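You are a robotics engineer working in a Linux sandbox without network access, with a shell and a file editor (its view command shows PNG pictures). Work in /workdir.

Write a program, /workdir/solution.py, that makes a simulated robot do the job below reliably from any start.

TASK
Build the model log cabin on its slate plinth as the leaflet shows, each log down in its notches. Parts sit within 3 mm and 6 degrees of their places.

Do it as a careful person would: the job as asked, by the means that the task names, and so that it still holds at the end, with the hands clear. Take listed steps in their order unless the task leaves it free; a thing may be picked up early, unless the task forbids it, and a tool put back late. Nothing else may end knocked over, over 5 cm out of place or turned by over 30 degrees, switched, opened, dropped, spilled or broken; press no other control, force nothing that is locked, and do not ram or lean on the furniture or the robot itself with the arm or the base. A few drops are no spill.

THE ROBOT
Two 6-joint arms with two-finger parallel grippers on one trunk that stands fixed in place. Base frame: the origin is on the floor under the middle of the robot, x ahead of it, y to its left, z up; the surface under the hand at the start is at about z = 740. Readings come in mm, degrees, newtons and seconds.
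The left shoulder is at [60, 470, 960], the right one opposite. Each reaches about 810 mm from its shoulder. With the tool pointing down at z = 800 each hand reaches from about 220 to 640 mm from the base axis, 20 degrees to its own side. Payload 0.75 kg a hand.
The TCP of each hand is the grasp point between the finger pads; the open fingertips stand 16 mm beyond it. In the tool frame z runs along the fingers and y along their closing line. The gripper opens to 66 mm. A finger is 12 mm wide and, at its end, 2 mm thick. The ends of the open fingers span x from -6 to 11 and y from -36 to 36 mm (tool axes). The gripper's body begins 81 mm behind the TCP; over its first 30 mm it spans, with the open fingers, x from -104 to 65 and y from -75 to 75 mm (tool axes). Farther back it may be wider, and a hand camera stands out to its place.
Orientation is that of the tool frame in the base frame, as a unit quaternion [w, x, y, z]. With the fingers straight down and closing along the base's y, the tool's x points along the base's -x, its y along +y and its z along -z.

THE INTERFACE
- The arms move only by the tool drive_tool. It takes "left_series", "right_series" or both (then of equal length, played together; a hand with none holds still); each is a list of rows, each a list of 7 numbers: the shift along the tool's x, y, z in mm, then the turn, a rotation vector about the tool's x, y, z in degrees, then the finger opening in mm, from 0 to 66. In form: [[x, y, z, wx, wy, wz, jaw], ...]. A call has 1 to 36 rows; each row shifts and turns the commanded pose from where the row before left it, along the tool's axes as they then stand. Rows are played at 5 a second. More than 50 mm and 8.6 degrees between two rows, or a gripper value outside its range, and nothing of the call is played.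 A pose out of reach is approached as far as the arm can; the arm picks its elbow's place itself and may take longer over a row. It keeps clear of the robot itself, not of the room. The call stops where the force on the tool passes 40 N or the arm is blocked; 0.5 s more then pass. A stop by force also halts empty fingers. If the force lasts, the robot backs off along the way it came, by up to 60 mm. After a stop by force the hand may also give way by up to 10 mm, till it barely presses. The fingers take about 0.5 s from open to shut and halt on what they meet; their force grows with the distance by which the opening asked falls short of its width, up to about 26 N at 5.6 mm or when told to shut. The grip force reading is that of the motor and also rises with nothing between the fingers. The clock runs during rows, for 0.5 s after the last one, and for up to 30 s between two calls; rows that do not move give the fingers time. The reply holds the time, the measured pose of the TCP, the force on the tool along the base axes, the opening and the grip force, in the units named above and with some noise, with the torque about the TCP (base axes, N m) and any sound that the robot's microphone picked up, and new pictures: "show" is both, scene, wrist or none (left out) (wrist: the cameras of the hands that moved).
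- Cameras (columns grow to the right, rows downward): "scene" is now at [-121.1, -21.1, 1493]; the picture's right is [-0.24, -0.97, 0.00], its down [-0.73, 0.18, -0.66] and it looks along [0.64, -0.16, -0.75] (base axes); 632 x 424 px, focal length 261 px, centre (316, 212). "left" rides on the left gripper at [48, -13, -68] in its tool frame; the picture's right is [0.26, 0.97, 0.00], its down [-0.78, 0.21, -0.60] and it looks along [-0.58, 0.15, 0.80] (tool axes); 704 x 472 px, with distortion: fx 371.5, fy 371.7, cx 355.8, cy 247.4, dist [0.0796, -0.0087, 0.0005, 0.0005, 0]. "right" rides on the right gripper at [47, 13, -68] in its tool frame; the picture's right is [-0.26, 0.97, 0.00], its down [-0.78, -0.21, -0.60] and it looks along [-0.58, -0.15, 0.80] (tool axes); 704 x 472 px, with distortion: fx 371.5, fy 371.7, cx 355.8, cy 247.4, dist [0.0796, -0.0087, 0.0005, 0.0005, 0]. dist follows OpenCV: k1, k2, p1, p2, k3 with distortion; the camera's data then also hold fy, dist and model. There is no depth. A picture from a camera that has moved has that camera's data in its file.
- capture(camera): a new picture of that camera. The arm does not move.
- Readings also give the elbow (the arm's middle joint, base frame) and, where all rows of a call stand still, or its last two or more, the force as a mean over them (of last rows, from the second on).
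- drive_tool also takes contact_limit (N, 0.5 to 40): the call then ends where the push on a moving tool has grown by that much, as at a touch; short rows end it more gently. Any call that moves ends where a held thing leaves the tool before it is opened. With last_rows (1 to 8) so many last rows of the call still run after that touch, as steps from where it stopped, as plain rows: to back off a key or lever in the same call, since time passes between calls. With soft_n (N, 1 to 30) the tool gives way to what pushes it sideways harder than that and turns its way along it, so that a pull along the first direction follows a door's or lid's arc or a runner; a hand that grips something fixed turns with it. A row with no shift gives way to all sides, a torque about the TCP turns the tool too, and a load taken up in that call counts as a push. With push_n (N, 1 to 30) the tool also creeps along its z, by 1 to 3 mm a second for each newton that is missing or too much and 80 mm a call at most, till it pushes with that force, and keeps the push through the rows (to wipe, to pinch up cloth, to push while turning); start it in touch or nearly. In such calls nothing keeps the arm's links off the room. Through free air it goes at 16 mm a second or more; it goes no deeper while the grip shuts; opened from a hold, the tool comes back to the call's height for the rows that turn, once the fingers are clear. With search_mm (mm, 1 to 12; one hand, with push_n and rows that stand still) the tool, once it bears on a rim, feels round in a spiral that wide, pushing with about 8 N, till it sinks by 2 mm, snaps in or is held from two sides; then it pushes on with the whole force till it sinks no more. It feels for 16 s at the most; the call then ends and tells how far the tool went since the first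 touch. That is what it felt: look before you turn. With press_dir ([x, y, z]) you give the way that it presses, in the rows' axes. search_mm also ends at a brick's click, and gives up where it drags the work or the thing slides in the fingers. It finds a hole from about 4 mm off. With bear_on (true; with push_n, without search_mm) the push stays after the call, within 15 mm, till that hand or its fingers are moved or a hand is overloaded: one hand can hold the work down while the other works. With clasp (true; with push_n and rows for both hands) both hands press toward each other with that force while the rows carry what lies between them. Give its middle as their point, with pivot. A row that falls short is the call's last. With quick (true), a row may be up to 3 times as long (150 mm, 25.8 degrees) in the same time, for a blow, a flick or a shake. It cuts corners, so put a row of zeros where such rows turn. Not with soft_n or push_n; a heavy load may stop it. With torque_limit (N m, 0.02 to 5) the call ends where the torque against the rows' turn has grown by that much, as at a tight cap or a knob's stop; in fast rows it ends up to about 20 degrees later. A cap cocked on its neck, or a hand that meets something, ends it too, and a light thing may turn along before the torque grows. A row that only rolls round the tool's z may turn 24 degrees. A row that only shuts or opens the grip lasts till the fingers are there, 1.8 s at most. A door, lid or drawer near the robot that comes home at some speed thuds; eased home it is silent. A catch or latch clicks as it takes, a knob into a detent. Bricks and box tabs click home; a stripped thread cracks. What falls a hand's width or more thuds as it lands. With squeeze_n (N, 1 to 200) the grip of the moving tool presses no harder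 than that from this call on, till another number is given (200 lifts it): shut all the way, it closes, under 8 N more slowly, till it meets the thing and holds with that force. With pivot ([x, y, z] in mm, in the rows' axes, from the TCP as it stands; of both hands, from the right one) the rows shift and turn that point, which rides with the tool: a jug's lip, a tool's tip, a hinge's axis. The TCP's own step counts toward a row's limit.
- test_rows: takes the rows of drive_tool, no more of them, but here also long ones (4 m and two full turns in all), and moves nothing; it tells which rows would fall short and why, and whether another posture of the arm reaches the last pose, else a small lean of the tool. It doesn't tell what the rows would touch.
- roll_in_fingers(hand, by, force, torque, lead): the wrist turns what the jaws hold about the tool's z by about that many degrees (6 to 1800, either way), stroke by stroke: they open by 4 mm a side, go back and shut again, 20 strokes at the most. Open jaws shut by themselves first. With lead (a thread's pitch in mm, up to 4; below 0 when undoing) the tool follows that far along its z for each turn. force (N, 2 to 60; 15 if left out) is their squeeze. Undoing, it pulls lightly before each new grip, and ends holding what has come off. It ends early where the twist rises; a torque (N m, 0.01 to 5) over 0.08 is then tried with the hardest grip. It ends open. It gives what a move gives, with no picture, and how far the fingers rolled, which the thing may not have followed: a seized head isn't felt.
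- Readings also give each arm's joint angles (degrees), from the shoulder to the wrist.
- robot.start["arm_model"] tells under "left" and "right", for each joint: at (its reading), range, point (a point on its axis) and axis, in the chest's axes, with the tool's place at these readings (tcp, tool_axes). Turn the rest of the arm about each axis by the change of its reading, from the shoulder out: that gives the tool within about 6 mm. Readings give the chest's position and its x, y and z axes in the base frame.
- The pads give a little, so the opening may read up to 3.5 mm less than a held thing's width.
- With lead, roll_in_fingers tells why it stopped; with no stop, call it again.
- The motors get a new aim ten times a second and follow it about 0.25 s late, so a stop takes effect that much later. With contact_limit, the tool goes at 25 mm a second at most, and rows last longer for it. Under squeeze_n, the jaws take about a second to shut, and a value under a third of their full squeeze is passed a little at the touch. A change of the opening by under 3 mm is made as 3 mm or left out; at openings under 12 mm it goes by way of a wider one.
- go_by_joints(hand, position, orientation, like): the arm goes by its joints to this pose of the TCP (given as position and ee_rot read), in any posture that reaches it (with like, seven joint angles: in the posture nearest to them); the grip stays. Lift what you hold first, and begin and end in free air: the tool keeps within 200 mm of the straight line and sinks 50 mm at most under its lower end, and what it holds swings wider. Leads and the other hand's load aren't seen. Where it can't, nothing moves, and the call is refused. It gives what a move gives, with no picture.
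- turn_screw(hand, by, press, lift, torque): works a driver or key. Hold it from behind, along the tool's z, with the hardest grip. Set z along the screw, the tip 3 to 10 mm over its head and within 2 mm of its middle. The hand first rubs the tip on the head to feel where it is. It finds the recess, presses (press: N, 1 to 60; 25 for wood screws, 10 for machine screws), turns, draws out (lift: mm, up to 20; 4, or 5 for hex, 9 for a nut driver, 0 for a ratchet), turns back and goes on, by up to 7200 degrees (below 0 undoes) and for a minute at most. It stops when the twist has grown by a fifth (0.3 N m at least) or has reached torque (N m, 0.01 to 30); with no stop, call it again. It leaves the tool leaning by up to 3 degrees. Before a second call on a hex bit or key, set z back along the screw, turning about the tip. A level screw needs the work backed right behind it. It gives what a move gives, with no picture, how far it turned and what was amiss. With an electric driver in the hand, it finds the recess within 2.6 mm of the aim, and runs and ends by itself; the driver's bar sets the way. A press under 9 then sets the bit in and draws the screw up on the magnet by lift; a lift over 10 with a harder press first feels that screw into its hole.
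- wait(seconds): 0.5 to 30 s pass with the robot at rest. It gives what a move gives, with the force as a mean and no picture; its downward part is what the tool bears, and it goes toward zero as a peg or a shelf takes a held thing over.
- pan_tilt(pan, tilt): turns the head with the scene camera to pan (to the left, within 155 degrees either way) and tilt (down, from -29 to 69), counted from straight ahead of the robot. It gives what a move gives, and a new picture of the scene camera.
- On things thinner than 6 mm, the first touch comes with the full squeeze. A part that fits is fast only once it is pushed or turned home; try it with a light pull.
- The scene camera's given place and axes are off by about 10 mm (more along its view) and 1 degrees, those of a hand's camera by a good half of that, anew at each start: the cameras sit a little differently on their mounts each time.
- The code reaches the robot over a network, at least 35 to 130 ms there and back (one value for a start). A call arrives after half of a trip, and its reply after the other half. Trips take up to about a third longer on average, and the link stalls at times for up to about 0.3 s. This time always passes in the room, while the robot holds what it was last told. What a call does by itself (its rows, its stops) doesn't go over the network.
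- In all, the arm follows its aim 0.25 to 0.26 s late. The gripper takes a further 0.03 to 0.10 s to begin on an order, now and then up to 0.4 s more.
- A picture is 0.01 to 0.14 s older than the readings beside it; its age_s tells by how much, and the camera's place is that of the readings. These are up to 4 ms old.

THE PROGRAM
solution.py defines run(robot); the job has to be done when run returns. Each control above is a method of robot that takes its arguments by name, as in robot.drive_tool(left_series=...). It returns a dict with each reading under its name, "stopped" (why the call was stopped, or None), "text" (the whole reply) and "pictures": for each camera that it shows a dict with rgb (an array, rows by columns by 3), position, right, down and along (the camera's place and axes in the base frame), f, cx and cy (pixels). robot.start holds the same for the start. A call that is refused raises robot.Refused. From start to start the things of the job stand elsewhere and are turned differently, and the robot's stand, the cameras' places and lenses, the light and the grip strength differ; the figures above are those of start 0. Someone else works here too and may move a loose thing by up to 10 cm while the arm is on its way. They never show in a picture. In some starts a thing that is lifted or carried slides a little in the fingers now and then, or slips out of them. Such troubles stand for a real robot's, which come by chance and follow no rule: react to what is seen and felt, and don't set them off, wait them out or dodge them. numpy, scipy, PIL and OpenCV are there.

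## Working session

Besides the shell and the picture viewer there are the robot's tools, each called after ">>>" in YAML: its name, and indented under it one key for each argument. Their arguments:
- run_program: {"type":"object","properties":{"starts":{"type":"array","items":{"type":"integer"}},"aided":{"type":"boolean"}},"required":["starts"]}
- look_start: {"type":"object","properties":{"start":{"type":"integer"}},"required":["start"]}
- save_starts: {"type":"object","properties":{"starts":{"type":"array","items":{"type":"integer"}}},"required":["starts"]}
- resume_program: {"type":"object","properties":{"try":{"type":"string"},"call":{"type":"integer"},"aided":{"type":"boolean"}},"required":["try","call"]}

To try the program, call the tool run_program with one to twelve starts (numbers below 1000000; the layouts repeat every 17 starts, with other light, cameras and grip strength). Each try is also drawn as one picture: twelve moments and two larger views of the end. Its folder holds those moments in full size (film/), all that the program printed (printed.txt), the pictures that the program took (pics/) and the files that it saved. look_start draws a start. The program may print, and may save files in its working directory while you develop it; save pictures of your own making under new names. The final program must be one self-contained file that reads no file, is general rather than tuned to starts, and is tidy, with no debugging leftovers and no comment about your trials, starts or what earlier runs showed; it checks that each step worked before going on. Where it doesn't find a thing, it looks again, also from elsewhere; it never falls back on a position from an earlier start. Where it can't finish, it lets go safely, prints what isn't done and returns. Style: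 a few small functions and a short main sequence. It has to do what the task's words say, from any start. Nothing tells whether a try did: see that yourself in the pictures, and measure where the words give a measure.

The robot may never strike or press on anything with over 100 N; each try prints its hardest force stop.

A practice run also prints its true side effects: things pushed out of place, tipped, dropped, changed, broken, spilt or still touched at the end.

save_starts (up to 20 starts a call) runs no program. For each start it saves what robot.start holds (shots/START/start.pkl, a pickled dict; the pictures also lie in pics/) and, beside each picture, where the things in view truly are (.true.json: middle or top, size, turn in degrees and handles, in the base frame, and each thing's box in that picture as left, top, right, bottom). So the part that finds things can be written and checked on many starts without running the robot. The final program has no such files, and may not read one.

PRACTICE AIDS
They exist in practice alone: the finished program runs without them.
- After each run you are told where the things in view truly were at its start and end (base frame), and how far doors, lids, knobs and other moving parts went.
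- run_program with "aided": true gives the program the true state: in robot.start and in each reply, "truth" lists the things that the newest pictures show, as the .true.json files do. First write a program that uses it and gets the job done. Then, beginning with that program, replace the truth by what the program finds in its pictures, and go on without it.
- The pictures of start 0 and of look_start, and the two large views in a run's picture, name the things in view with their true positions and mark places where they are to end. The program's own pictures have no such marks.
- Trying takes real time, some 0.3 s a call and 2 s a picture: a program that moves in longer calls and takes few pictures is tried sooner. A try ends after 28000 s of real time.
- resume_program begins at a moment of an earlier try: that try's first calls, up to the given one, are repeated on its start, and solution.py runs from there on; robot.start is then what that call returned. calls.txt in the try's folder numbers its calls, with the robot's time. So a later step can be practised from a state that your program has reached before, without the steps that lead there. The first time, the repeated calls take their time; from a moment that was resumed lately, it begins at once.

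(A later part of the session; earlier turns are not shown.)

```bash
cd /workdir/src; cat c_arm.py d_pictures.py
```

```text
# ---------------------------------------------------------------- the arms

LOWEST, HIGHEST = np.array([-170, -60, 18, -165, 12, -168]), np.array([170, 76, 160, 165, 120, 168])
SAG = np.array([0, 1.1, .2, 0, 0, 0])  # how far a joint hangs behind its aim
SLACK = np.array([.6, 1.3, .7, .3, .3, .3])  # how far a joint's aim must turn back before the joint follows
BODY = np.array([(x, y, -99, 23) for x in (-20, 20) for y in range(-58, 59, 29)]
                + [(50, -8, -76, 24), (50, 8, -76, 24), (-50, 0, -112, 35), (-78, 0, -108, 35), (-70, 0, -140, 35),
                   (0, 0, -135, 48), (0, 0, -170, 48), (0, 0, -205, 45)])


def hand_balls(gap):
    """Balls (x, y, z, radius) in the tool frame that cover the hand."""
    balls = []
    for back in (1.2, 4, 8, 13, 20, 29, 40, 54, 70, 86):
        radius, half = min(1.05 + .215 * back, 14), max(8.5, 5.5 + .282 * back)
        balls += [(2.6 - .04 * back + x * (half - .8 * radius), y * (gap / 2 + radius), 16 - back, radius)
                  for x in (-1, 0, 1) for y in (-1, 1)]
    return np.vstack([balls, BODY])


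def strain(q):
    """What a posture costs: more near full stretch or a straight wrist, infinite beyond the joints' ranges."""
    cost = (np.maximum(55 - q[..., 2], 0) / 15) ** 2 + (np.maximum(30 - q[..., 4], 0) / 15) ** 2 + (q[..., 5] / 160) ** 6
    return np.where(((q > LOWEST) & (q < HIGHEST)).all(-1), cost, np.inf)


class Arm:
    """One arm. q holds the joint angles as read and aim as commanded; error is what the pictures have taught about
    the arm's base, the zeros of its joints and the camera's mount."""

    def __init__(self, robot, name):
        self.robot, self.name = robot, name
        model = robot.start['arm_model'][name]
        points = np.vstack([np.array(model['point'])[[1, 3, 5]], model['tcp']])
        self.shoulder = points[0] + robot.start['chest position']
        self.lengths = norm(np.diff(points, axis=0), axis=1)
        self.error, self.jaw = np.zeros(18), 66.
        self.load = self.grip = self.hold = None
        self.read(robot.start)
        self.aim = self.q
        self.mount = inv(self.pose) @ camera_pose(robot.start['pictures'][name])
        self.colours, self.balance = [], None
        self.home = self.ik(pose((340, .68 * self.shoulder[1], 980), rot(180 * Y)))

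    def elbow_and_wrist(self, q):
        a = np.radians(q)[..., None]
        out = np.cos(a[..., 0, :]) * X + np.sin(a[..., 0, :]) * Y
        upper, fore = (np.sin(t) * out + np.cos(t) * Z for t in (a[..., 1, :], a[..., 1, :] + a[..., 2, :]))
        elbow = self.shoulder + self.lengths[0] * upper
        return elbow, elbow + self.lengths[1] * fore

    def fk(self, q):
        wrist = Rotation.from_euler('XYX', q[..., 3:], degrees=True).as_matrix()
        R = rot(q[..., :1] * Z) @ rot((q[..., 1:2] + q[..., 2:3] - 90) * Y) @ wrist @ rot(90 * Y)
        return pose(self.elbow_and_wrist(q)[1] + self.lengths[2] * R[..., 2], R)

    def ik(self, T):
        upper, fore, hand = self.lengths
        w = T[..., :3, 3] - hand * T[..., :3, 2] - self.shoulder
        bend = np.arccos(np.clip(((w ** 2).sum(-1) - upper ** 2 - fore ** 2) / (2 * upper * fore), -1, 1))
        lean = np.arctan2(norm(w[..., :2], axis=-1), w[..., 2]) - np.arctan2(fore * np.sin(bend), upper + fore * np.cos(bend))
        q = np.degrees(np.stack([np.arctan2(w[..., 1], w[..., 0]), lean, bend], -1))
        R = rot((90 - q[..., 1:2] - q[..., 2:]) * Y) @ rot(-q[..., :1] * Z) @ T[..., :3, :3] @ rot(-90 * Y)
        wrist = [np.arctan2(R[..., 1, 0], -R[..., 2, 0]), np.arccos(np.clip(R[..., 0, 0], -1, 1)),
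                 np.arctan2(R[..., 0, 1], R[..., 0, 2])]
        return np.concatenate([q, np.degrees(np.stack(wrist, -1))], -1)

    def base(self, error):
        return nudge(pose(self.shoulder), error) @ pose(-self.shoulder)

    def camera(self, q, error):
        return self.base(error) @ self.fk(q + error[..., 6:12]) @ nudge(np.eye(4), error[..., 12:]) @ self.mount

    def tool(self, q):
        """Where the tool truly is at these readings."""
        return self.base(self.error) @ self.fk(q + self.error[6:12])

    def solve(self, T):
        """The readings at which the tool truly is at T."""
        return self.ik(inv(self.base(self.error)) @ T) - self.error[6:12]

    @property
    def eye(self):
        return nudge(np.eye(4), self.error[12:]) @ self.mount

    @property
    def pose(self):
        return self.tool(self.q)

    @property
    def at_home(self):
        return norm(self.q - self.home) < 6

    def balls(self, q, gap, loaded=False):
        """Centres, for each posture, and radii of balls that cover the hand, the forearm and maybe the load."""
        hand = hand_balls(gap)
        if loaded and self.load:
            hand = np.vstack([hand, np.c_[apply(self.hold, self.load.kind.skin[0][:150]), np.full(150, 2)]])
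        forearm = np.linspace(*self.elbow_and_wrist(q), 7, axis=-2)[..., 1:-1, :]
        return np.concatenate([apply(self.tool(q), hand[:, :3]), forearm], -2), np.r_[hand[:, 3], [40] * 5]

    def read(self, reply):
        facing = Rotation.from_quat(np.roll(reply[self.name + '_ee_rot'], -1)).as_matrix()
        self.q = self.ik(pose(reply[self.name + '_position'], facing))
        self.gap = reply[self.name + '_finger_gap']
        if self.load:
            self.load.T = self.pose @ self.hold

    def ramp(self, postures, stride=45):
        """Steps, each short enough for one row, from the first of these postures through the others."""
        path = []
        for a, b in itertools.pairwise(postures):
            T = self.fk(np.linspace(a, b, 11))
            shift, swing = 10 * norm(offset(T[1:], T[:-1]).reshape(-1, 2, 3), axis=2).max(0)
            path += list(np.linspace(a, b, 2 + int(max(shift, 5.5 * swing, 4 * np.abs(b - a).max()) / stride))[1:])

    def rows(self, path):
        T = self.fk(np.array([self.aim, *path]))
        steps = offset(inv(T[:-1]) @ T[1:], np.eye(4)).round(5)
        return {self.name + '_series': np.c_[steps, np.full(len(path), self.jaw)].tolist()}

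    def play(self, aims, stride=45):
        """Drives through these aims, and checks that nothing stopped the arm and that the load is still held."""
        path = self.ramp([self.aim, *aims], stride)
        for first in range(0, len(path), 36):
            leg = path[first:first + 36]
            reply = self.robot.drive_tool(**self.rows(leg))
            self.read(reply)
            self.aim = self.q - SAG if reply['stopped'] else leg[-1]
            if reply['stopped']: P('STOPPED', reply['text']) ##
            if self.load and self.gap < self.load.kind.widths[self.grip] / 3:
                self.load = None
                raise Failed(f'the {self.name} hand lost its part')
            if reply['stopped']:
                raise Failed(f'the {self.name} arm stopped: {reply["stopped"]}')

    def move(self, postures):
        """Goes through these postures, allowing for sag and friction."""
        path = self.ramp([self.q, *postures], 40)
        aims = path - SAG + SLACK / 2 * np.tanh(5 * np.diff([self.q, *path], axis=0))
        self.play([*aims, aims[-1]])

    def set_jaw(self, gap):
        self.jaw = float(np.clip(gap, 0, 66))
        self.play([self.aim] * 2)

    def resync(self):
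        """Makes sure that the robot's aim is the one reckoned here, which a stop leaves in doubt."""
        T = self.fk(self.aim)
        self.read(self.robot.go_by_joints(hand=self.name, position=T[:3, 3].tolist(),
                                          orientation=np.roll(Rotation.from_matrix(T[:3, :3]).as_quat(), 1).tolist()))

    def allows(self, postures):
        """Whether the robot would go through these postures without meeting itself."""
        path = self.ramp([self.aim, *postures])
        return not any('fall short' in key for key in self.robot.test_rows(**self.rows(path[::-len(path) // 30][::-1])))

    def to_go(self, goal, way, point):
        """How far a point of the tool has yet to go along the way, and the nudge that would bring it into line."""
        off = offset(goal @ pose(point), self.pose @ pose(point))
        return off[:3] @ way, off - np.r_[(off[:3] @ way) * way, 0, 0, 0]

    def take_up_slack(self, way):
        """Turns the aims of the big joints till each one that a move along the way needs has begun to follow."""
        onward = (self.solve(pose(way) @ self.pose) - self.q) * [1, 1, 1, 0, 0, 0]
        behind = np.sign(onward) * (np.abs(onward) > .06)
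        for _ in range(12):
            if not behind.any():
                break
            step, before = .2 * SLACK + np.maximum(behind * (self.q - SAG - self.aim), 0), self.q
            self.play([self.aim + step * behind])
            P('    slack', behind[:3], self.aim - self.q, self.pose[:3, 3]) ##
            behind *= behind * (self.q - before) < .4 * step

    def creep(self, step, off, point):
        """One short step that also makes up for a part of the nudge off. Friction holds the big joints back, so
        small errors are left to the wrist."""
        aim = self.tool(self.aim) @ pose(point)
        lever, axis = aim[:3, 3] - self.elbow_and_wrist(self.aim)[1], aim[:3, 2]
        spin = (off[3:] @ axis) * axis
        tilt = unit(off[3:] - spin) * max(norm(off[3:] - spin) - .6, 0)
        lean = .7 * np.degrees(np.cross(lever, off[:3])) / (lever @ lever)
        mend = .75 * off if norm(off[:3]) > 2.2 else .45 * np.r_[off[:3], spin + tilt + lean]
        self.play([self.solve(nudge(pose(step) @ aim, mend) @ pose(-point))], 8)


# ---------------------------------------------------------------- pictures

TINTS = unit(np.exp(PAINT[:, [0, 0, 1]] * [1, 0, -1]))
STEADY = [.5, .5, .5, .15, .15, .15]  # how far a calibrated camera may be from where it is reckoned
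ARM_DOUBT = [15, 15, 15, 1, 1, 1, .1, 3, 3, 3, 3, 3, .3, .3, .3, .4, .4, .3]
RANDOM = np.random.default_rng(0)


class Thing:
    """Something on the table, at pose T."""

    def __init__(self, kind, T):
        self.kind, self.T, self.error = kind, T, np.zeros(6)

    @property
    def middle(self):
        return apply(self.T, (self.kind.low + self.kind.high) / 2)

    def distance(self, points, far=60):
        """How far the points are from it; beyond far, only roughly."""
        p = apply(inv(self.T), points).astype(np.float32)
        d = reduce(np.maximum, np.moveaxis(np.maximum(self.kind.low - p, p - self.kind.high), -1, 0))
        d[d < far] = np.maximum(d[d < far], self.kind.distances(p[d < far]).min(1))
        return d

    def clearance(self, centres, radii):
        return (self.distance(centres, radii + 15) - radii).min(-1)


def camera_pose(picture):
    axes = np.array([picture['right'], picture['down'], picture['along']]).T
    return pose(picture['position'], Rotation.from_matrix(axes).as_matrix())


def hues(rgb):
    level = np.log(np.maximum(rgb, 0) + 4)
    return level[..., :2] - level[..., 1:]


def white_balance(rgb):
    """Gains for red, green and blue that give the table, the trays, the logs and the slate their usual colours."""
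    rgb = rgb[(rgb[..., 0] > 70) & (rgb[..., 0] < 245)]
    hue, casts = hues(rgb), np.arange(-.2, .2, .005)
    counts = [np.histogram2d(*(hue - usual).T, casts)[0] for usual in (PAINT[WOOD, :2], (.155, .248), (.45, .315), (-.06, .045))]
    score = sum(weight * np.log(cv2.GaussianBlur(n, (0, 0), 2) + len(hue) / 1e5) for weight, n in zip((2, 1, 1, 1), counts))
    tint = casts[np.array(np.unravel_index(score.argmax(), score.shape))] + .0025
    gains, wood = np.exp([-tint[0], 0, tint[1]]), norm(hue - tint - PAINT[WOOD, :2], axis=1) < .12
    return (gains * PAINT[WOOD, 3] / np.median(rgb[wood, 0] * gains[0])).astype(np.float32)


def cast(scene, rays):
    """Depth, paint and normal of what the rays meet first among (shape, pose in the camera's frame) pairs."""
    depth, paint, normal = np.full(len(rays), 1e4), np.full(len(rays), WOOD), np.zeros((len(rays), 3))
    for shape, T in scene:
        corners = apply(T, shape.corners)
        flat = corners[:, :2] / np.maximum(corners[:, 2:], .1)
        k = np.flatnonzero(((rays[:, :2] > flat.min(0)) & (rays[:, :2] < flat.max(0))).all(1))
        if len(k) and corners[:, 2].max() > 5:
            d, m, n = shape.cast(T, rays[k])
            nearer = d < depth[k]
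            depth[k[nearer]], paint[k[nearer]], normal[k[nearer]] = d[nearer], m[nearer], n[nearer]
    return depth, paint, normal


class View:
    """A hand camera's picture without its distortion and colour cast. error is how far the camera was from where it
    is reckoned, and by how many pixels outlines look swollen."""

    def __init__(self, picture, arm, other):
        self.arm, self.q, self.tool, self.load, self.error = arm, arm.q, arm.pose, arm.load, np.zeros(7)
        self.f, self.centre = np.array([picture['f'], picture['fy']]), np.array([picture['cx'], picture['cy']]) - .5
        self.size = picture['rgb'].shape[1::-1]
        K = np.c_[np.diag([*self.f, 0])[:, :2], [*self.centre, 1]]
        maps = cv2.initUndistortRectifyMap(K, np.array(picture['dist']), None, K, self.size, cv2.CV_32F)
        self.rgb = cv2.remap(picture['rgb'] * arm.balance, *maps, cv2.INTER_CUBIC, borderMode=cv2.BORDER_REPLICATE)
        inside = cv2.remap(np.ones(self.size[::-1], np.uint8), *maps, cv2.INTER_NEAREST)
        self.valid = cv2.erode(inside, np.ones((9, 9)), borderValue=0) > 0
        self.fingers, self.neighbour = ([Thing(FINGERS[s], a.pose @ pose(s * a.gap / 2 * Y)) for s in FINGERS]
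                                        for a in (arm, other))
        self.neighbour.append(Thing(PALM, other.pose))

    @property
    def T(self):
        return nudge(self.arm.camera(self.q, self.arm.error), self.error)

    def rides(self, thing):
        return thing is self.load or thing in self.fingers

    def scene(self, things):
        """Shape and pose in the camera's frame for these things and for the hands."""
        into = inv(self.T), inv(self.tool @ self.arm.eye)
        return {t: (t.kind, into[self.rides(t)] @ t.T) for t in [*things, *self.fingers, *self.neighbour]}

    def pixels(self, p):
        return p[..., :2] / np.maximum(p[..., 2:], 1e-3) * self.f + self.centre

    def rays(self, uv):
        return np.c_[(uv - self.centre) / self.f, np.ones(len(uv))]

    def at(self, image, uv):
        """Looks pixels up in an image that covers the picture at any scale."""
        k = np.clip((uv + .5) * (image.shape[1] / self.size[0]), 0, [image.shape[1] - 1, image.shape[0] - 1]).astype(int)
        return image[k[..., 1], k[..., 0]]

    @cached_property
    def likeness(self):
        """For each pixel, at half scale, the paints that it could show, as bits."""
        rgb = cv2.resize(cv2.GaussianBlur(self.rgb, (0, 0), .8), None, fx=.5, fy=.5, interpolation=cv2.INTER_AREA)
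        off = norm(hues(rgb)[..., None, :] - PAINT[:, :2], axis=-1) / PAINT[:, 2]
        cost = off ** 2 / 2 + 2 * np.log(PAINT[:, 2])
        light = rgb.max(2, keepdims=True) / PAINT[:, 3]
        like = (cost < cost[..., :BLACK].min(2, keepdims=True) + 1.5) & (off < 4) & (light > .25)
        like[..., [WHITE, PAPER]] &= light[..., [WHITE, PAPER]] > .6
        like[..., [SLATE, GREY]] &= light[..., [SLATE, GREY]] < 1.5
        like[..., PAPER] = cv2.morphologyEx(like[..., PAPER].astype(np.uint8), cv2.MORPH_CLOSE, np.ones((25, 25)))
        like[..., BLACK] = light[..., BLACK] < 2
        return like @ (1 << np.arange(len(PAINT)))

    def outline(self, thing, scene):
        """Where the thing's edges should show: points in the camera's frame, outward normals in the picture, and the
        paints inside and outside."""
        shape, T = scene[thing]
        points, ways = apply(T, shape.edges[0]), shape.edges[1] @ T[:3, :3].T
        k = np.flatnonzero((points[:, 2] > 20) & (points[:, 2] < 520) & self.at(self.valid, self.pixels(points)))
        k = k[cast(scene.values() if len(k) else [], points[k] / points[k, 2:])[0] > points[k, 2] - .5]
        points, uv = points[k], self.pixels(points[k])
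        along = self.pixels(points + ways[k]) - uv
        out = unit(along[:, ::-1] * [1, -1])
        probes = cast(scene.values() if len(k) else [], self.rays(np.vstack([uv + s * out for s in (-.3, .3, -2.5, 2.5)])))
        depth, paint, normal = (np.array(np.split(a, 4)) for a in probes)
        same = paint[0] == paint[1]
        level = (normal[[0, 0, 1]] * normal[[1, 2, 3]]).sum(2) > .8
        faint = same & (level[0] & (np.abs(depth[0] - depth[1]) < 4) | ~level[1] | ~level[2])
        good = (~faint & (paint[:2] == paint[2:]).all(0) & (paint != MASK).all(0)
                & (norm(along, axis=1) * points[:, 2] > .3 * self.f[0]))
        flip = depth[1] < depth[0]
        out[flip] *= -1
        return points[good], out[good], *np.where(flip, paint[1::-1], paint[:2])[:, good]

    def edges(self, uv, out, inner, outer, reach):
        """The best edges between these paints along each normal: offsets in pixels and merits from 0 to 1."""
        steps = np.arange(-reach - 4, reach + 5.)
        line, across = uv[:, None] + steps[:, None] * out[:, None], out[:, None, ::-1] * [1, -1]
        rgb = sum(cv2.remap(self.rgb, (line + s * across).astype(np.float32), None, cv2.INTER_LINEAR,
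                            borderMode=cv2.BORDER_REPLICATE) for s in (-1.3, 0, 1.3)) / 3
        tint = TINTS[inner] - TINTS[outer] * (TINTS[inner] * TINTS[outer]).sum(1, keepdims=True)
        by_hue = ((norm(tint, axis=1) > .08) & (inner != BLACK) & (outer != BLACK))[:, None]
        axis = np.where(by_hue, tint / np.maximum((tint ** 2).sum(1, keepdims=True), 1e-6), 3 ** -.5)
        signal = np.einsum('nsc,nc->ns', rgb, axis)
        inside, outside = (rgb[:, :-6] + rgb[:, 1:-5]) / 2, (rgb[:, 5:-1] + rgb[:, 6:]) / 2
        light = np.maximum(norm(inside, axis=2), norm(outside, axis=2) * ~by_hue)
        drop, contrast = signal[:, 2:-4] - signal[:, 4:-2], np.log(PAINT[inner, 3:] / PAINT[outer, 3:])
        drop = np.where(by_hue, drop, np.where(np.abs(contrast) > .8, drop * np.sign(contrast), np.abs(drop)))
        strength = (np.maximum(drop, 0) / (light + 30) / np.where(by_hue, .25, .08)) ** 2
        like = [np.exp(-((hues(side) - PAINT[m, None, :2]) ** 2).sum(2) / (8 * PAINT[m, 2:3] ** 2))
                for side, m in ((inside, inner), (outside, outer))]
        left, middle, right = drop[:, :-2], drop[:, 1:-1], drop[:, 2:]
        peak = (middle > left) & (middle >= right)
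        merit = (strength / (1 + strength) * like[0] * (.2 + .8 * like[1]))[:, 1:-1] * peak
        offsets = steps[4:-4] + peak * .5 * (left - right) / np.minimum(left - 2 * middle + right, -1e-6)
        best = np.argsort(-merit, axis=1)[:, :4]
        return np.take_along_axis(offsets, best, 1), np.take_along_axis(merit, best, 1)


class Sighting:
    """The edges found near a thing's outline in one view, and how the outline moves with each unknown."""

    def __init__(self, view, thing, scene, reach):
        points, out, inner, outer = view.outline(thing, scene)
        self.view, self.thing, self.clear = view, thing, inner != outer
        if self.clear.sum() < 4:
            return
        self.offsets, self.merits = view.edges(view.pixels(points), out, inner, outer, reach)
        self.offsets -= view.error[6] * self.clear[:, None]
        camera = thing.T @ inv(scene[thing][1])
        slope = out * view.f / points[:, 2:]
        slope = np.c_[slope, -(slope * points[:, :2]).sum(1) / points[:, 2]] @ camera[:3, :3].T
        own, seen = (np.c_[slope, np.radians(np.cross(apply(camera, points) - T[:3, 3], slope))] for T in (thing.T, camera))
        self.slopes = {thing: own, view: np.c_[-seen * (not view.rides(thing)), self.clear]}

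    def match(self, expected, width):
        """Blends the edges near the expected offsets; returns the offsets found and how sure each is."""
        weights = self.merits * np.exp(-(self.offsets - expected[:, None]) ** 2 / (2 * width ** 2))
        total = weights.sum(1)
        return (weights * self.offsets).sum(1) / (total + 1e-9), total / (total + .15)


def doubt(spread, axes=np.eye(3)):
    """The weight matrix for errors of this spread; the first six are shifts along and turns about these axes."""
    into = np.eye(len(spread))
    into[:6, :6] = np.kron(np.eye(2), axes)
    return into @ np.diag(np.power(spread, -2.)) @ into.T


def fit(views, things, unknowns, passes, only=None):
    """Corrects the unknowns (things, views or arms, each with its doubt) so that the things' outlines fall on edges in
    the views. Each pass is a series of ever narrower search widths. Returns the share of each outline found."""
    ends = np.cumsum([len(u.error) for u in unknowns])
    columns = {u: np.arange(end - len(u.error), end) for u, end in zip(unknowns, ends)}
    for thing in things:
        thing.error = np.zeros(6)
    for widths in passes:
        sightings = sight(views, things, only or things, int(2.5 * widths[0] + 2))
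        for s in sightings:
            used = [u for u in s.slopes if u in unknowns]
            s.columns = np.concatenate([np.zeros(0, int), *(columns[u] for u in used)])
            s.J = np.hstack([np.zeros((len(s.clear), 0)), *(s.slopes[u] for u in used)])
        step = solve_edges(sightings, block_diag(*unknowns.values()), np.concatenate([u.error for u in unknowns]), widths)
        for u in unknowns:
            u.error = u.error + step[columns[u]]
            if isinstance(u, Thing):
                u.T = nudge(u.T, step[columns[u]])
    found = {thing: [] for thing in things}
    for s in sightings:
        found[s.thing] += list(s.match(s.J @ step[s.columns], 1.5)[1][s.clear])
    return {thing: sum(sure) / max(len(sure), 20) for thing, sure in found.items()}


def sight(views, things, wanted, reach):
    sightings = []
    for view in views:
        scene, arm = view.scene(things), view.arm
        sway = 100 * offset(arm.camera(view.q, arm.error + .01 * np.eye(18)), arm.camera(view.q, arm.error))
        for s in (Sighting(view, thing, scene, reach) for thing in wanted):
            if s.clear.sum() >= 4:
                s.slopes[arm] = s.slopes[view][:, :6] @ sway.T
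                sightings.append(s)
    return sightings


def solve_edges(sightings, prior, errors, widths):
    step = np.zeros(len(errors))
    for width in np.repeat(widths, 4):
        H, pull = prior.copy(), -prior @ errors
        for s in sightings:
            found, sure = s.match(s.J @ step[s.columns], width)
            weighted = s.J.T * sure * np.where(s.clear, 1, .3 * (width < 3)) / (2 * width) ** 2
            H[np.ix_(s.columns, s.columns)] += weighted @ s.J
            pull[s.columns] += weighted @ found
        step = np.linalg.solve(H, pull)
    return step


def climb(score, poses, spreads):
    """Random search for the best-scoring pose: ever fewer of these poses are improved by ever smaller steps."""
    for k, spread in enumerate(spreads):
        best = poses[np.argsort(-score(poses))[:max(40 >> k, 3)]]
        tries = np.tile(best, (10 + 90 // len(best), 1, 1))
        steps = RANDOM.normal(0, .85, (len(tries), 6)) ** 3 * spread
        steps[:, :3] = steps[:, :1] * tries[:, :3, 0] + steps[:, 1:2] * np.cross(Z, tries[:, :3, 0]) + steps[:, 2:3] * Z
        tries[len(best):] = nudge(tries, steps)[len(best):]
        poses = tries[score(tries).reshape(-1, len(best)).argmax(0) * len(best) + np.arange(len(best))]
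    return poses[score(poses).argmax()]


class Canvas:
    """A view's colours, set against what the known things would show there."""

    def __init__(self, view, things):
        self.view, self.T, self.eye = view, view.T, view.T[:3, 3]
        grid = np.dstack(np.meshgrid(*(np.arange(.5, n, 4) for n in view.size)))
        self.rays, self.likeness = view.rays(grid.reshape(-1, 2)), view.at(view.likeness, grid)
        depth, paint, _ = cast(view.scene(things).values(), self.rays)
        self.depth, self.paint = depth.reshape(grid.shape[:2]) * view.at(view.valid, grid), paint.reshape(grid.shape[:2])

    def cover(self, thing):
        """The cells in which a new thing would show, with its depth and paint there."""
        depth, paint, _ = cast([(thing.kind, inv(self.T) @ thing.T)], self.rays)
        nearer = depth < self.depth.ravel()
        return nearer.reshape(self.depth.shape), depth[nearer], paint[nearer]

    def add(self, thing):
        cells, depth, paint = self.cover(thing)
        self.depth[cells], self.paint[cells] = depth, paint

    def gain(self, thing):
        """For each paint, the number of cells that a new thing would account for, less those that speak against it."""
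        cells, _, paint = self.cover(thing)
        return np.bincount(paint, np.where(self.likeness[cells] >> paint & 1, self.paint[cells] != paint, -1), len(PAINT))

    def blobs(self, paint):
        """Patches of this paint over the work area that nothing known accounts for, each as rays in the base frame."""
        rays = self.rays @ self.T[:3, :3].T
        spots = meet(self.eye, rays, TABLE + 30)
        ahead = (rays[:, 2] < -.2) & (spots[:, 0] > 170) & (spots[:, 0] < 800) & (np.abs(spots[:, 1]) < 850)
        known = (self.paint == paint) | (self.paint == PAPER) | (self.depth < 110)
        free = (cv2.dilate(known.astype(np.uint8), np.ones((3, 3))) == 0) & ahead.reshape(known.shape)
        count, labels = cv2.connectedComponents((free & self.likeness >> paint).astype(np.uint8), connectivity=4)
        return [rays[labels.ravel() == k] for k in 1 + np.argsort(-np.bincount(labels.ravel(), minlength=count)[1:])[:8]]

    def prospect(self, place):
        """How well the surroundings of a place show."""
        p = apply(inv(self.T), place + np.vstack([lathe(20, [0]), lathe(60, [0])]))
        return np.mean((self.view.at(self.depth, self.view.pixels(p)) > np.abs(p[:, 2] - 30)) * 100 / norm(p, axis=1))

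    def votes(self, kind, poses):
        """A quick stand-in for gain, for many poses of a kind at once."""
        points, normals, paints = (a[:120] for a in kind.skin)
        T = (inv(self.T) @ poses).astype(np.float32)
        p = apply(T, points)
        uv = self.view.pixels(p)
        facing = np.maximum(-(unit(p) * (normals @ np.swapaxes(T[:, :3, :3], 1, 2))).sum(2), 0)
        facing *= ((p[..., 2] > 10) & (p[..., 2] < self.view.at(self.depth, uv) + 6)) / np.maximum(p[..., 2] / 300, 1) ** 2
        right = self.view.at(self.view.likeness, uv) >> paints & 1
        return (facing * np.where(right, self.view.at(self.paint, uv) != paints, -1)).sum(1)
```

```bash
cd /workdir/src; cat e_bench.py f_finding.py
```

```text
# ---------------------------------------------------------------- the bench: what is known, and moving about in it

ROOM = [Thing(Shape([(WOOD, box(2000, 2000, (0, TABLE)))]), np.eye(4)),
        Thing(Shape([(MASK, box((-400, 152), 800, (0, 835))),
                     *((MASK, lathe(r, (835, z)) + (60, y, 0)) for y in (470, -470) for r, z in ((104, 846), (66, 915)))]), np.eye(4))]
KEEP_OFF = Thing(Shape([(MASK, box((-400, 178), 800, (0, 828))),  # where the robot lets no hand go, by its readings
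                        *((MASK, lathe(113, (0, 865)) + (60, y, 0)) for y in (470, -470))]), np.eye(4))
UNSEEN = Thing(Shape([(MASK, box(2000, 2000, (0, 880))), (MASK, box((560, 2000), 2000, (0, 1030)))]), np.eye(4))
GAZES = [(lean, rot(rot(way * Z) @ (lean * X)) @ rot(spin * Z) @ rot(180 * Y)) for spin in range(0, 360, 30)
         for lean, way in [(0, 0), *itertools.product((20, 40, 60, 80), range(0, 360, 30))]]


class Bench:
    """The two arms and the things known to be on the table; built maps the steps done to their parts."""

    def __init__(self, robot):
        self.robot, self.arms = robot, [Arm(robot, 'right'), Arm(robot, 'left')]
        self.things, self.built, self.room = [], {}, [*ROOM, UNSEEN]

    def other(self, arm):
        return self.arms[arm is self.arms[0]]

    def all(self, kind):
        return [thing for thing in self.things if thing.kind is kind]

    @property
    def plinth(self):
        return self.all(PLINTH)[0]

    @property
    def loose(self):
        return [thing for thing in self.things if thing.kind.grips and thing not in self.built.values()]

    def seat(self, step):
        return self.plinth.T @ STEPS[step].seat

    def follow_plinth(self, before):
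        """Moves the built parts along with the plinth, which was at the pose before."""
        for part in self.built.values():
            part.T = self.plinth.T @ inv(before) @ part.T

    def gaps(self, arm, q, jaw, loaded=False, things=None):
        """For each posture, how far the arm stays from each thing."""
        hand, balls = hand_balls(jaw), arm.balls(q, jaw, loaded)
        gaps = [thing.clearance(*balls) for thing in (things or self.things) + self.room if thing is not arm.load]
        return np.stack([*gaps, KEEP_OFF.clearance(apply(arm.fk(q), hand[:, :3]), hand[:, 3])], -1)

    def leeway(self, arm, q):
        """For each posture, how far the arm and its load stay from each thing and from the other arm."""
        other = self.other(arm)
        aside = between(*arm.balls(q, arm.gap, True), *other.balls(other.q, other.gap, True))
        return np.concatenate([self.gaps(arm, q, max(arm.gap, arm.jaw), True), aside[..., None]], -1)

    def route(self, arm, goal):
        """Postures that lead to the goal with room to spare: as low as may be, or else by some detour."""
        up, ends, tried = np.array([0, -1, 0, 0, 1, 0]), np.array([arm.q, goal]), []
        detours = [np.linspace(*ends, 3) + RANDOM.uniform(0, 20, (3, 1)) * up + RANDOM.normal(0, [[5], [15], [5]], (3, 6))
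                   for _ in range(60)]
        need = np.minimum(14, self.leeway(arm, ends).min(0) - 1)
        for way in [ends + rise * up for rise in (0, 5, 10, 16, 24, 34)] + detours:
            way = [*np.clip(way, LOWEST - 4, HIGHEST + 4), goal]
            tried.append((self.leeway(arm, arm.ramp([arm.q, *way], 18)).min(0), way))
            if (tried[-1][0] > need).all():
                break
        leeway, way = max(tried, key=lambda t: min(t[0] - need))
        if len(tried) > 6 or leeway.min() < 8: P('  route', arm.name, len(tried), 'leeway %.1f need %.1f short %.1f' % (leeway.min(), need.min(), max(need - leeway))) ##
        if (leeway < np.minimum(need - 2, 2)).any():
            raise Failed(f'there is no clear way for the {arm.name} arm')
        return way

    def travel(self, arm, goal):
        """Moves an arm to a posture; the other one goes home first if it is in the way."""
        other = self.other(arm)
        near = between(*arm.balls(np.linspace(arm.q, goal, 8), 66), *other.balls(other.q, 66)).min() < 90
        if near and not other.load and not other.at_home:
            other.move(self.route(other, other.home))
        arm.move(self.route(arm, goal))

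    def go_home(self):
        for arm in self.arms:
            if not arm.at_home:
                self.travel(arm, arm.home)

    def snap(self, arm):
        picture = self.robot.capture(camera=arm.name)['pictures'][arm.name]
        if len(arm.colours) < 6:
            arm.colours.append(cv2.blur(picture['rgb'].astype(np.float32), (5, 5))[::5, ::5])
            arm.balance = white_balance(np.vstack(arm.colours))
        note(self) ##
        return View(picture, arm, self.other(arm))

    def viewpoint(self, arm, target, distance, side):
        """The cost and posture of the best look at the target points from that far, as nearly as may be from that side."""
        leans, turns = map(np.array, zip(*GAZES))
        sight_line, other, points = arm.eye[:3, :3] @ unit(np.array([0, -.27, 1])), self.other(arm), np.atleast_2d(target)
        tools = pose(points.mean(0) - turns @ (arm.eye[:3, 3] + distance * sight_line), turns)
        q, (x, y, z) = arm.solve(tools), apply(inv(tools @ arm.eye), points).T
        hidden = (np.abs(y) > .6 * z) | (np.abs(x) > np.where(y < -.1 * z, .9 * z, .33 * z + .4 * y))
        cost = (strain(q) / 2 + (leans / 35) ** 2 + np.abs(q - arm.q).max(1) / 300 + distance / 40 + 4 * bool(arm.load)
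                + 25 * (1 + turns @ sight_line @ unit(side)) + 20 * hidden.mean(0))
        k = np.argsort(cost)[:120]
        cost[k] += 100 * (self.gaps(arm, q[k], 66, True).min(1) < 16)
        cost[k] += 100 * bool(other.load) * (between(*arm.balls(q[k], 66), *other.balls(other.q, 66, True)) < 50)
        return cost[k].min(), q[k[cost[k].argmin()]]

    def look(self, target, distances, sides, arms=None):
        """A list with one view of the target, from the best of these distances and sides; empty if no arm gets there."""
        options = itertools.product(arms or self.arms, np.atleast_1d(distances), np.atleast_2d(sides))
        (cost, q), arm = min(((self.viewpoint(arm, target, *rest), arm) for arm, *rest in options), key=lambda o: o[0][0])
        if cost > 100:
            return []
        arm.jaw = arm.jaw if arm.load else 66.
        self.travel(arm, q)
        return [self.snap(arm)]


def between(centres, radii, other_centres, other_radii):
    """The least distance between two sets of balls; the first may be a stack of sets."""
    d = cdist(centres.reshape(-1, 3), other_centres) - other_radii
    return (d.min(1).reshape(centres.shape[:-1]) - radii).min(-1)


def side(bearing, slant=22):
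    return rot(bearing * Z) @ rot(slant * Y) @ Z


# ---------------------------------------------------------------- finding things

LEVEL, FREE = np.array([1, 1, 1e-4, 1e-4, 1e-4, 1]), np.ones(6)
SEEN = .55  # the share of its outline that a thing must show


def fit_mount(view):
    """Finds how the camera sits on the hand from the fingers in its picture."""
    arm, gap = view.arm, norm(view.fingers[0].T[:3, 3] - view.fingers[1].T[:3, 3])
    both, fits, view.fingers = Shape(finger(1, gap) + finger(-1, gap)), [], []
    while len(fits) < 40 and (len(fits) < 6 or max(share for share, _ in fits) < .55):
        hand = Thing(both, pose(RANDOM.normal(0, 4 * bool(fits), 3)) @ view.tool)
        fits.append((fit([view], [hand], {hand: doubt([8, 8, 8, .15, .15, .15])}, [(12, 8, 5), (4, 2, 1)])[hand], hand.T))
    arm.mount = inv(max(fits, key=lambda f: f[0])[1]) @ view.T


def guess(eye, ray, witnesses, kind, rest):
    """The pose on this ray from the eye in which the kind, resting that way, best suits the witnesses' colours."""
    def score(poses):
        astray = (unit(apply(poses, points[:60]) - eye) @ unit(ray)).max(1) < .9993
        return sum(canvas.votes(kind, poses) for canvas in witnesses) - 1e3 * astray
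    n, points = 1200, kind.skin[0][kind.skin[2] == kind.paint]
    R = rot(RANDOM.uniform(0, 360, (n, 1)) * Z) @ rest
    floor = RANDOM.choice(FLOORS, n) - (kind.corners @ rest[2]).min() if kind.grips else TABLE
    spot = np.einsum('nij,nj->ni', R, RANDOM.choice(points, n))
    spreads = [LEVEL * [kind.size / 20, kind.size / 30, 0, 0, 0, 6] * s for s in (2, 1.5, 1, .6, .4, .25)]
    return climb(score, pose(meet(eye, ray, floor + spot[:, 2]) - spot, R), spreads + [FREE * s for s in (2, 2, 1) if kind.grips])


def settle(thing, within=2.5):
    """Makes a thing that is about level on one of the floors lie exactly so; tells whether it is."""
    kind = thing.kind
    ups = (kind.rests[:, None] @ kind.alike[:, :3, :3])[:, :, 2].reshape(-1, 3) @ thing.T[:3, :3].T
    T = nudge(thing.T, np.r_[0, 0, 0, np.degrees(np.cross(ups[ups[:, 2].argmax()], Z))])
    above = apply(T, kind.corners)[:, 2].min() - FLOORS if kind.grips else T[2, 3:] - TABLE
    T[2, 3] -= above[np.abs(above).argmin()]
    level = apart(kind, T, thing.T) < within
    thing.T = T if level else thing.T
    return level


def apart(kind, A, B):
    """How far a corner of the kind moves at most between two poses."""
    return norm(apply(A, kind.corners) - apply(B, kind.corners), axis=-1).max(-1)


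def refit(thing, views, things, width=5, ways=FREE):
    """Fits one thing to the views; returns the share of its outline that was found."""
    scene = [thing, *(t for t in things if t is not thing)]
    fit(views, scene, {thing: doubt(width * ways)}, [(width, 4), (3, 2)], [thing])
    return fit(views, scene, {thing: doubt(3 * (LEVEL if settle(thing) else FREE))}, [(3, 1.2)], [thing])[thing]


def mottle(logs, views, things):
    """For each of these guesses at one log, how unevenly lit its faces would be round the notches."""
    sums, count = np.zeros(len(logs)), 1
    for view, end in itertools.product(views, (1, -1)):
        scene = view.scene(things + logs)
        p = apply(scene[logs[0]][1], RANDOM.uniform(-1, 1, (1200, 3)) * [16, 9, 9] + end * (logs[0].kind.high[0] - 22) * X)
        p = p[(p[:, 2] > 20) & view.at(view.valid, view.pixels(p))]
        hits = [cast([scene.pop(log)], p / p[:, 2:]) for log in logs]
        shown = np.max([depth for depth, _, _ in hits], 0) < cast(scene.values(), p / p[:, 2:])[0]
        light = np.log(np.abs(view.at(view.rgb, view.pixels(p[shown]))[:, 0]) + 10)
        for k, (_, _, normals) in enumerate(hits if len(light) > 200 else []):
            face = np.unique(normals[shown] @ [1, 3.1, 7.7], return_inverse=True)[1]
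            sums[k] += len(light) * np.log(np.var(light - (np.bincount(face, light) / np.bincount(face))[face]) + 1e-4)
        count += len(light)
    return sums / count


def try_sides(thing, views, things, width=3, ways=FREE):
    """Like refit, but also tries a log on its other sides."""
    if thing.kind not in (LONG, SHORT):
        return refit(thing, views, things, width, ways)
    others = [t for t in things if t is not thing]
    trials = [Thing(thing.kind, thing.T @ pose(R=roll)) for roll in thing.kind.rests]
    shares = np.array([refit(trial, views, others, width, ways) for trial in trials])
    best = np.argmax(shares - mottle(trials, views, others) / 2)
    P('  sides', thing.kind.name, shares, mottle(trials, views, others), np.array([t.T[2, 2] for t in trials]), best) ##
    thing.T = trials[best].T
    return shares[best]


def overlap(thing, things):
    points = apply(thing.T, thing.kind.skin[0])
    return -min(np.percentile(t.distance(points), 3) for t in things if t is not thing)


def missing(things, kinds):
    return sum(kind.count for kind in kinds) - sum(thing.kind in kinds for thing in things)


def stands(thing):
    """The holder that an upright door or flagpole stands in."""
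    return [Thing(STANDS[thing.kind], thing.T)] if thing.kind in STANDS and thing.T[2, 2] > .9 else []


def spot_things(views, things, kinds):
    """The things of these kinds that the views show besides the known ones."""
    canvases, found = [Canvas(view, things + ROOM[1:]) for view in views], []
    for paint, family in itertools.groupby(kinds, lambda kind: kind.paint):
        family, duds = list(family), []
        while missing(things + found, family) > 0 and len(duds) < 14:
            patches = [(canvas, rays, meet(canvas.eye, rays.mean(0), TABLE + 25))
                       for canvas in canvases for rays in canvas.blobs(paint)]
            patches = [p for p in patches if sum(norm(p[2] - dud) < 40 for dud in duds) < 2]
            if not patches:
                break
            canvas, rays, place = max(patches, key=lambda p: len(p[1]) * RANDOM.uniform(.6, 1))
            witnesses = sorted(canvases, key=lambda c: -c.prospect(place) - 9 * (c is canvas))[:16 if paint == PAPER else 7]
            new = explain(canvas.eye, rays[int(len(rays) * RANDOM.uniform(.3, .7))], witnesses, family, things + found)
            new += [stand for thing in new for stand in stands(thing)]
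            for thing, canvas in itertools.product(new, canvases):
                canvas.add(thing)
            found += new
            duds += [] if new else [place]
    return found


def explain(eye, ray, witnesses, kinds, things):
    """A list with the thing that lies on this ray, or with none if colours and outline bear none out."""
    def gain(thing, paint=slice(None)):
        return sum(c.gain(thing)[paint].sum() for c in witnesses)
    guesses = [Thing(kind, guess(eye, ray, witnesses, kind, rest))
               for kind in kinds for rest in kind.rests[:1 if kind in (LONG, SHORT) else None]]
    guesses += [Thing(g.kind, pose(g.middle, rot(180 * Z)) @ pose(-g.middle) @ g.T) for g in guesses if g.kind in (PLINTH, ROOF)]
    guesses += [Thing(GABLE, pose((*g.middle[:2], FLOORS[1]), rot(np.degrees(np.arctan2(g.T[1, 0], g.T[0, 0])) * Z)))
                for g in guesses if g.kind is SHORT]
    bar = .6 * max(1, *map(gain, guesses))
    shares = {g: refit(g, [c.view for c in witnesses], things + stands(g), 3 + g.kind.size / 25)
              for g in guesses if gain(g) > bar and gain(g, g.kind.paint) > 0}
    P('  explain', *['| %s %d/%d %.2f %s %s' % (g.kind.name, gain(g), gain(g, g.kind.paint), shares[g], g.T[:3, 3].round(), g.T[2, :3]) for g in shares]) ##
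    sound = [g for g in shares if shares[g] > SEEN - .1 and gain(g, g.kind.paint) > 0
             and (not g.kind.grips or overlap(g, things + ROOM) < 5)]
    return sorted(sound, key=lambda g: -gain(g) * shares[g] ** 2 * (4 + settle(g)))[:1]


def calibrate(bench, views, passes):
    """Fits the arms' errors and all things to these views together."""
    things = {t: doubt(5 * (LEVEL if settle(t, 2.5 if t.kind.grips else np.inf) else FREE))
              for t in bench.things if t.kind.count and t not in bench.built.values()}
    unknowns = things | {v: doubt(STEADY + [.4]) for v in views} | {arm: doubt(ARM_DOUBT) for arm in bench.arms}
    return fit(views, bench.things, unknowns, passes, things)


def views_around(bench, place, arms):
    return [view for bearing in (180, 270, 0, 90) for view in bench.look(place + 50 * side(bearing, 90), 380, side(bearing), arms)]


def take_bearings(bench):
    """Finds the plinth, and from the views of it how each arm errs."""
    for y in (-200, 200, -500, 500, -350, 0, 350):
        for first in spot_things(bench.look((430, y, TABLE), 400, side(180, 10)), [], [PLINTH]):
            views = [view for arm in bench.arms for view in views_around(bench, first.middle, [arm])]
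            seen = {view: plinth.T for view in views for plinth in spot_things([view], [], [PLINTH])}
            poses = np.array([first.T, *seen.values()])
            plinth = Thing(PLINTH, min(poses, key=lambda T: apart(PLINTH, T, poses).sum()))
            settle(plinth, np.inf)
            views = [view for view in seen if apart(PLINTH, seen[view], plinth.T) < 75]
            P('bearings', [(v.arm.name, round(apart(PLINTH, seen[v], plinth.T))) for v in seen]) ##
            if len(views) > 3 and {view.arm for view in views} == set(bench.arms):
                for view in views:
                    view.error[:6] = offset(plinth.T @ inv(seen[view]) @ view.T, view.T)
                bench.things = [plinth]
                calibrate(bench, views, [(3,), (4, 2), (2, 1)])
                return views
    raise Failed('the plinth is not to be seen')


def check_plinth(bench):
    """Looks whether the plinth is still in its place, and finds it again if not."""
    plinth, before = bench.plinth, bench.plinth.T
    views = views_around(bench, plinth.middle, bench.arms)
    share = refit(plinth, views, bench.things)
    P('plinth %.2f' % share, offset(plinth.T, before)) ##
    if share < SEEN:
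        plinth.T = next((found.T for found in spot_things(views, [], [PLINTH])), before)
    bench.follow_plinth(before)


def sweep(bench, number):
    """Views of the table on both sides of the plinth; each further sweep is wider and from other sides."""
    ys = np.clip(bench.plinth.T[1, 3] + np.linspace(-1, 1, 8 + number) * (420 + 80 * number), -800, 800)
    rows = [(270, 0, ys), (500 + 30 * number, 180, ys[::-1])]
    return [view for x, bearing, row in rows for k, y in enumerate(row)
            for view in bench.look((x, y, TABLE), 300, side(bearing + 40 * (-1) ** (k + number), 20 + 5 * number))]


def survey(bench, views=()):
    """Finds all loose things anew, looking again until the kit adds up."""
    bench.go_home()
    known, views = [bench.plinth, *bench.built.values()], list(views)
    bench.room, bench.things, before = [*ROOM, UNSEEN], list(known), bench.plinth.T
    for number in range(4):
        views += sweep(bench, number)
        for _ in range(2):
            bench.things += spot_things(views, bench.things, KINDS)
            shares = calibrate(bench, views, [(5, 3), (2, 1.2)])
            P('survey', ' | '.join('%s %.2f' % (t.kind.name, shares[t]) for t in shares)) ##
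            usual = np.median([shares[t] for t in shares if t not in known[1:]])
            sure = [t for t in shares if t not in known and missing(bench.things, [t.kind]) >= 0
                    and shares[t] > max(SEEN, usual * ({LONG: .88, SHORT: .88, GABLE: .8}.get(t.kind, 0) - .05 * number))]
            bench.things = known + sure + [stand for thing in sure for stand in stands(thing)]
            if not missing(bench.things, KINDS):
                break
        if not missing(bench.things, KINDS):
            break
    for part in bench.loose:
        try_sides(part, sorted(views, key=lambda view: norm(view.T[:3, 3] - part.middle))[:6], bench.things)
    bench.follow_plinth(before)
    bench.room = ROOM
```

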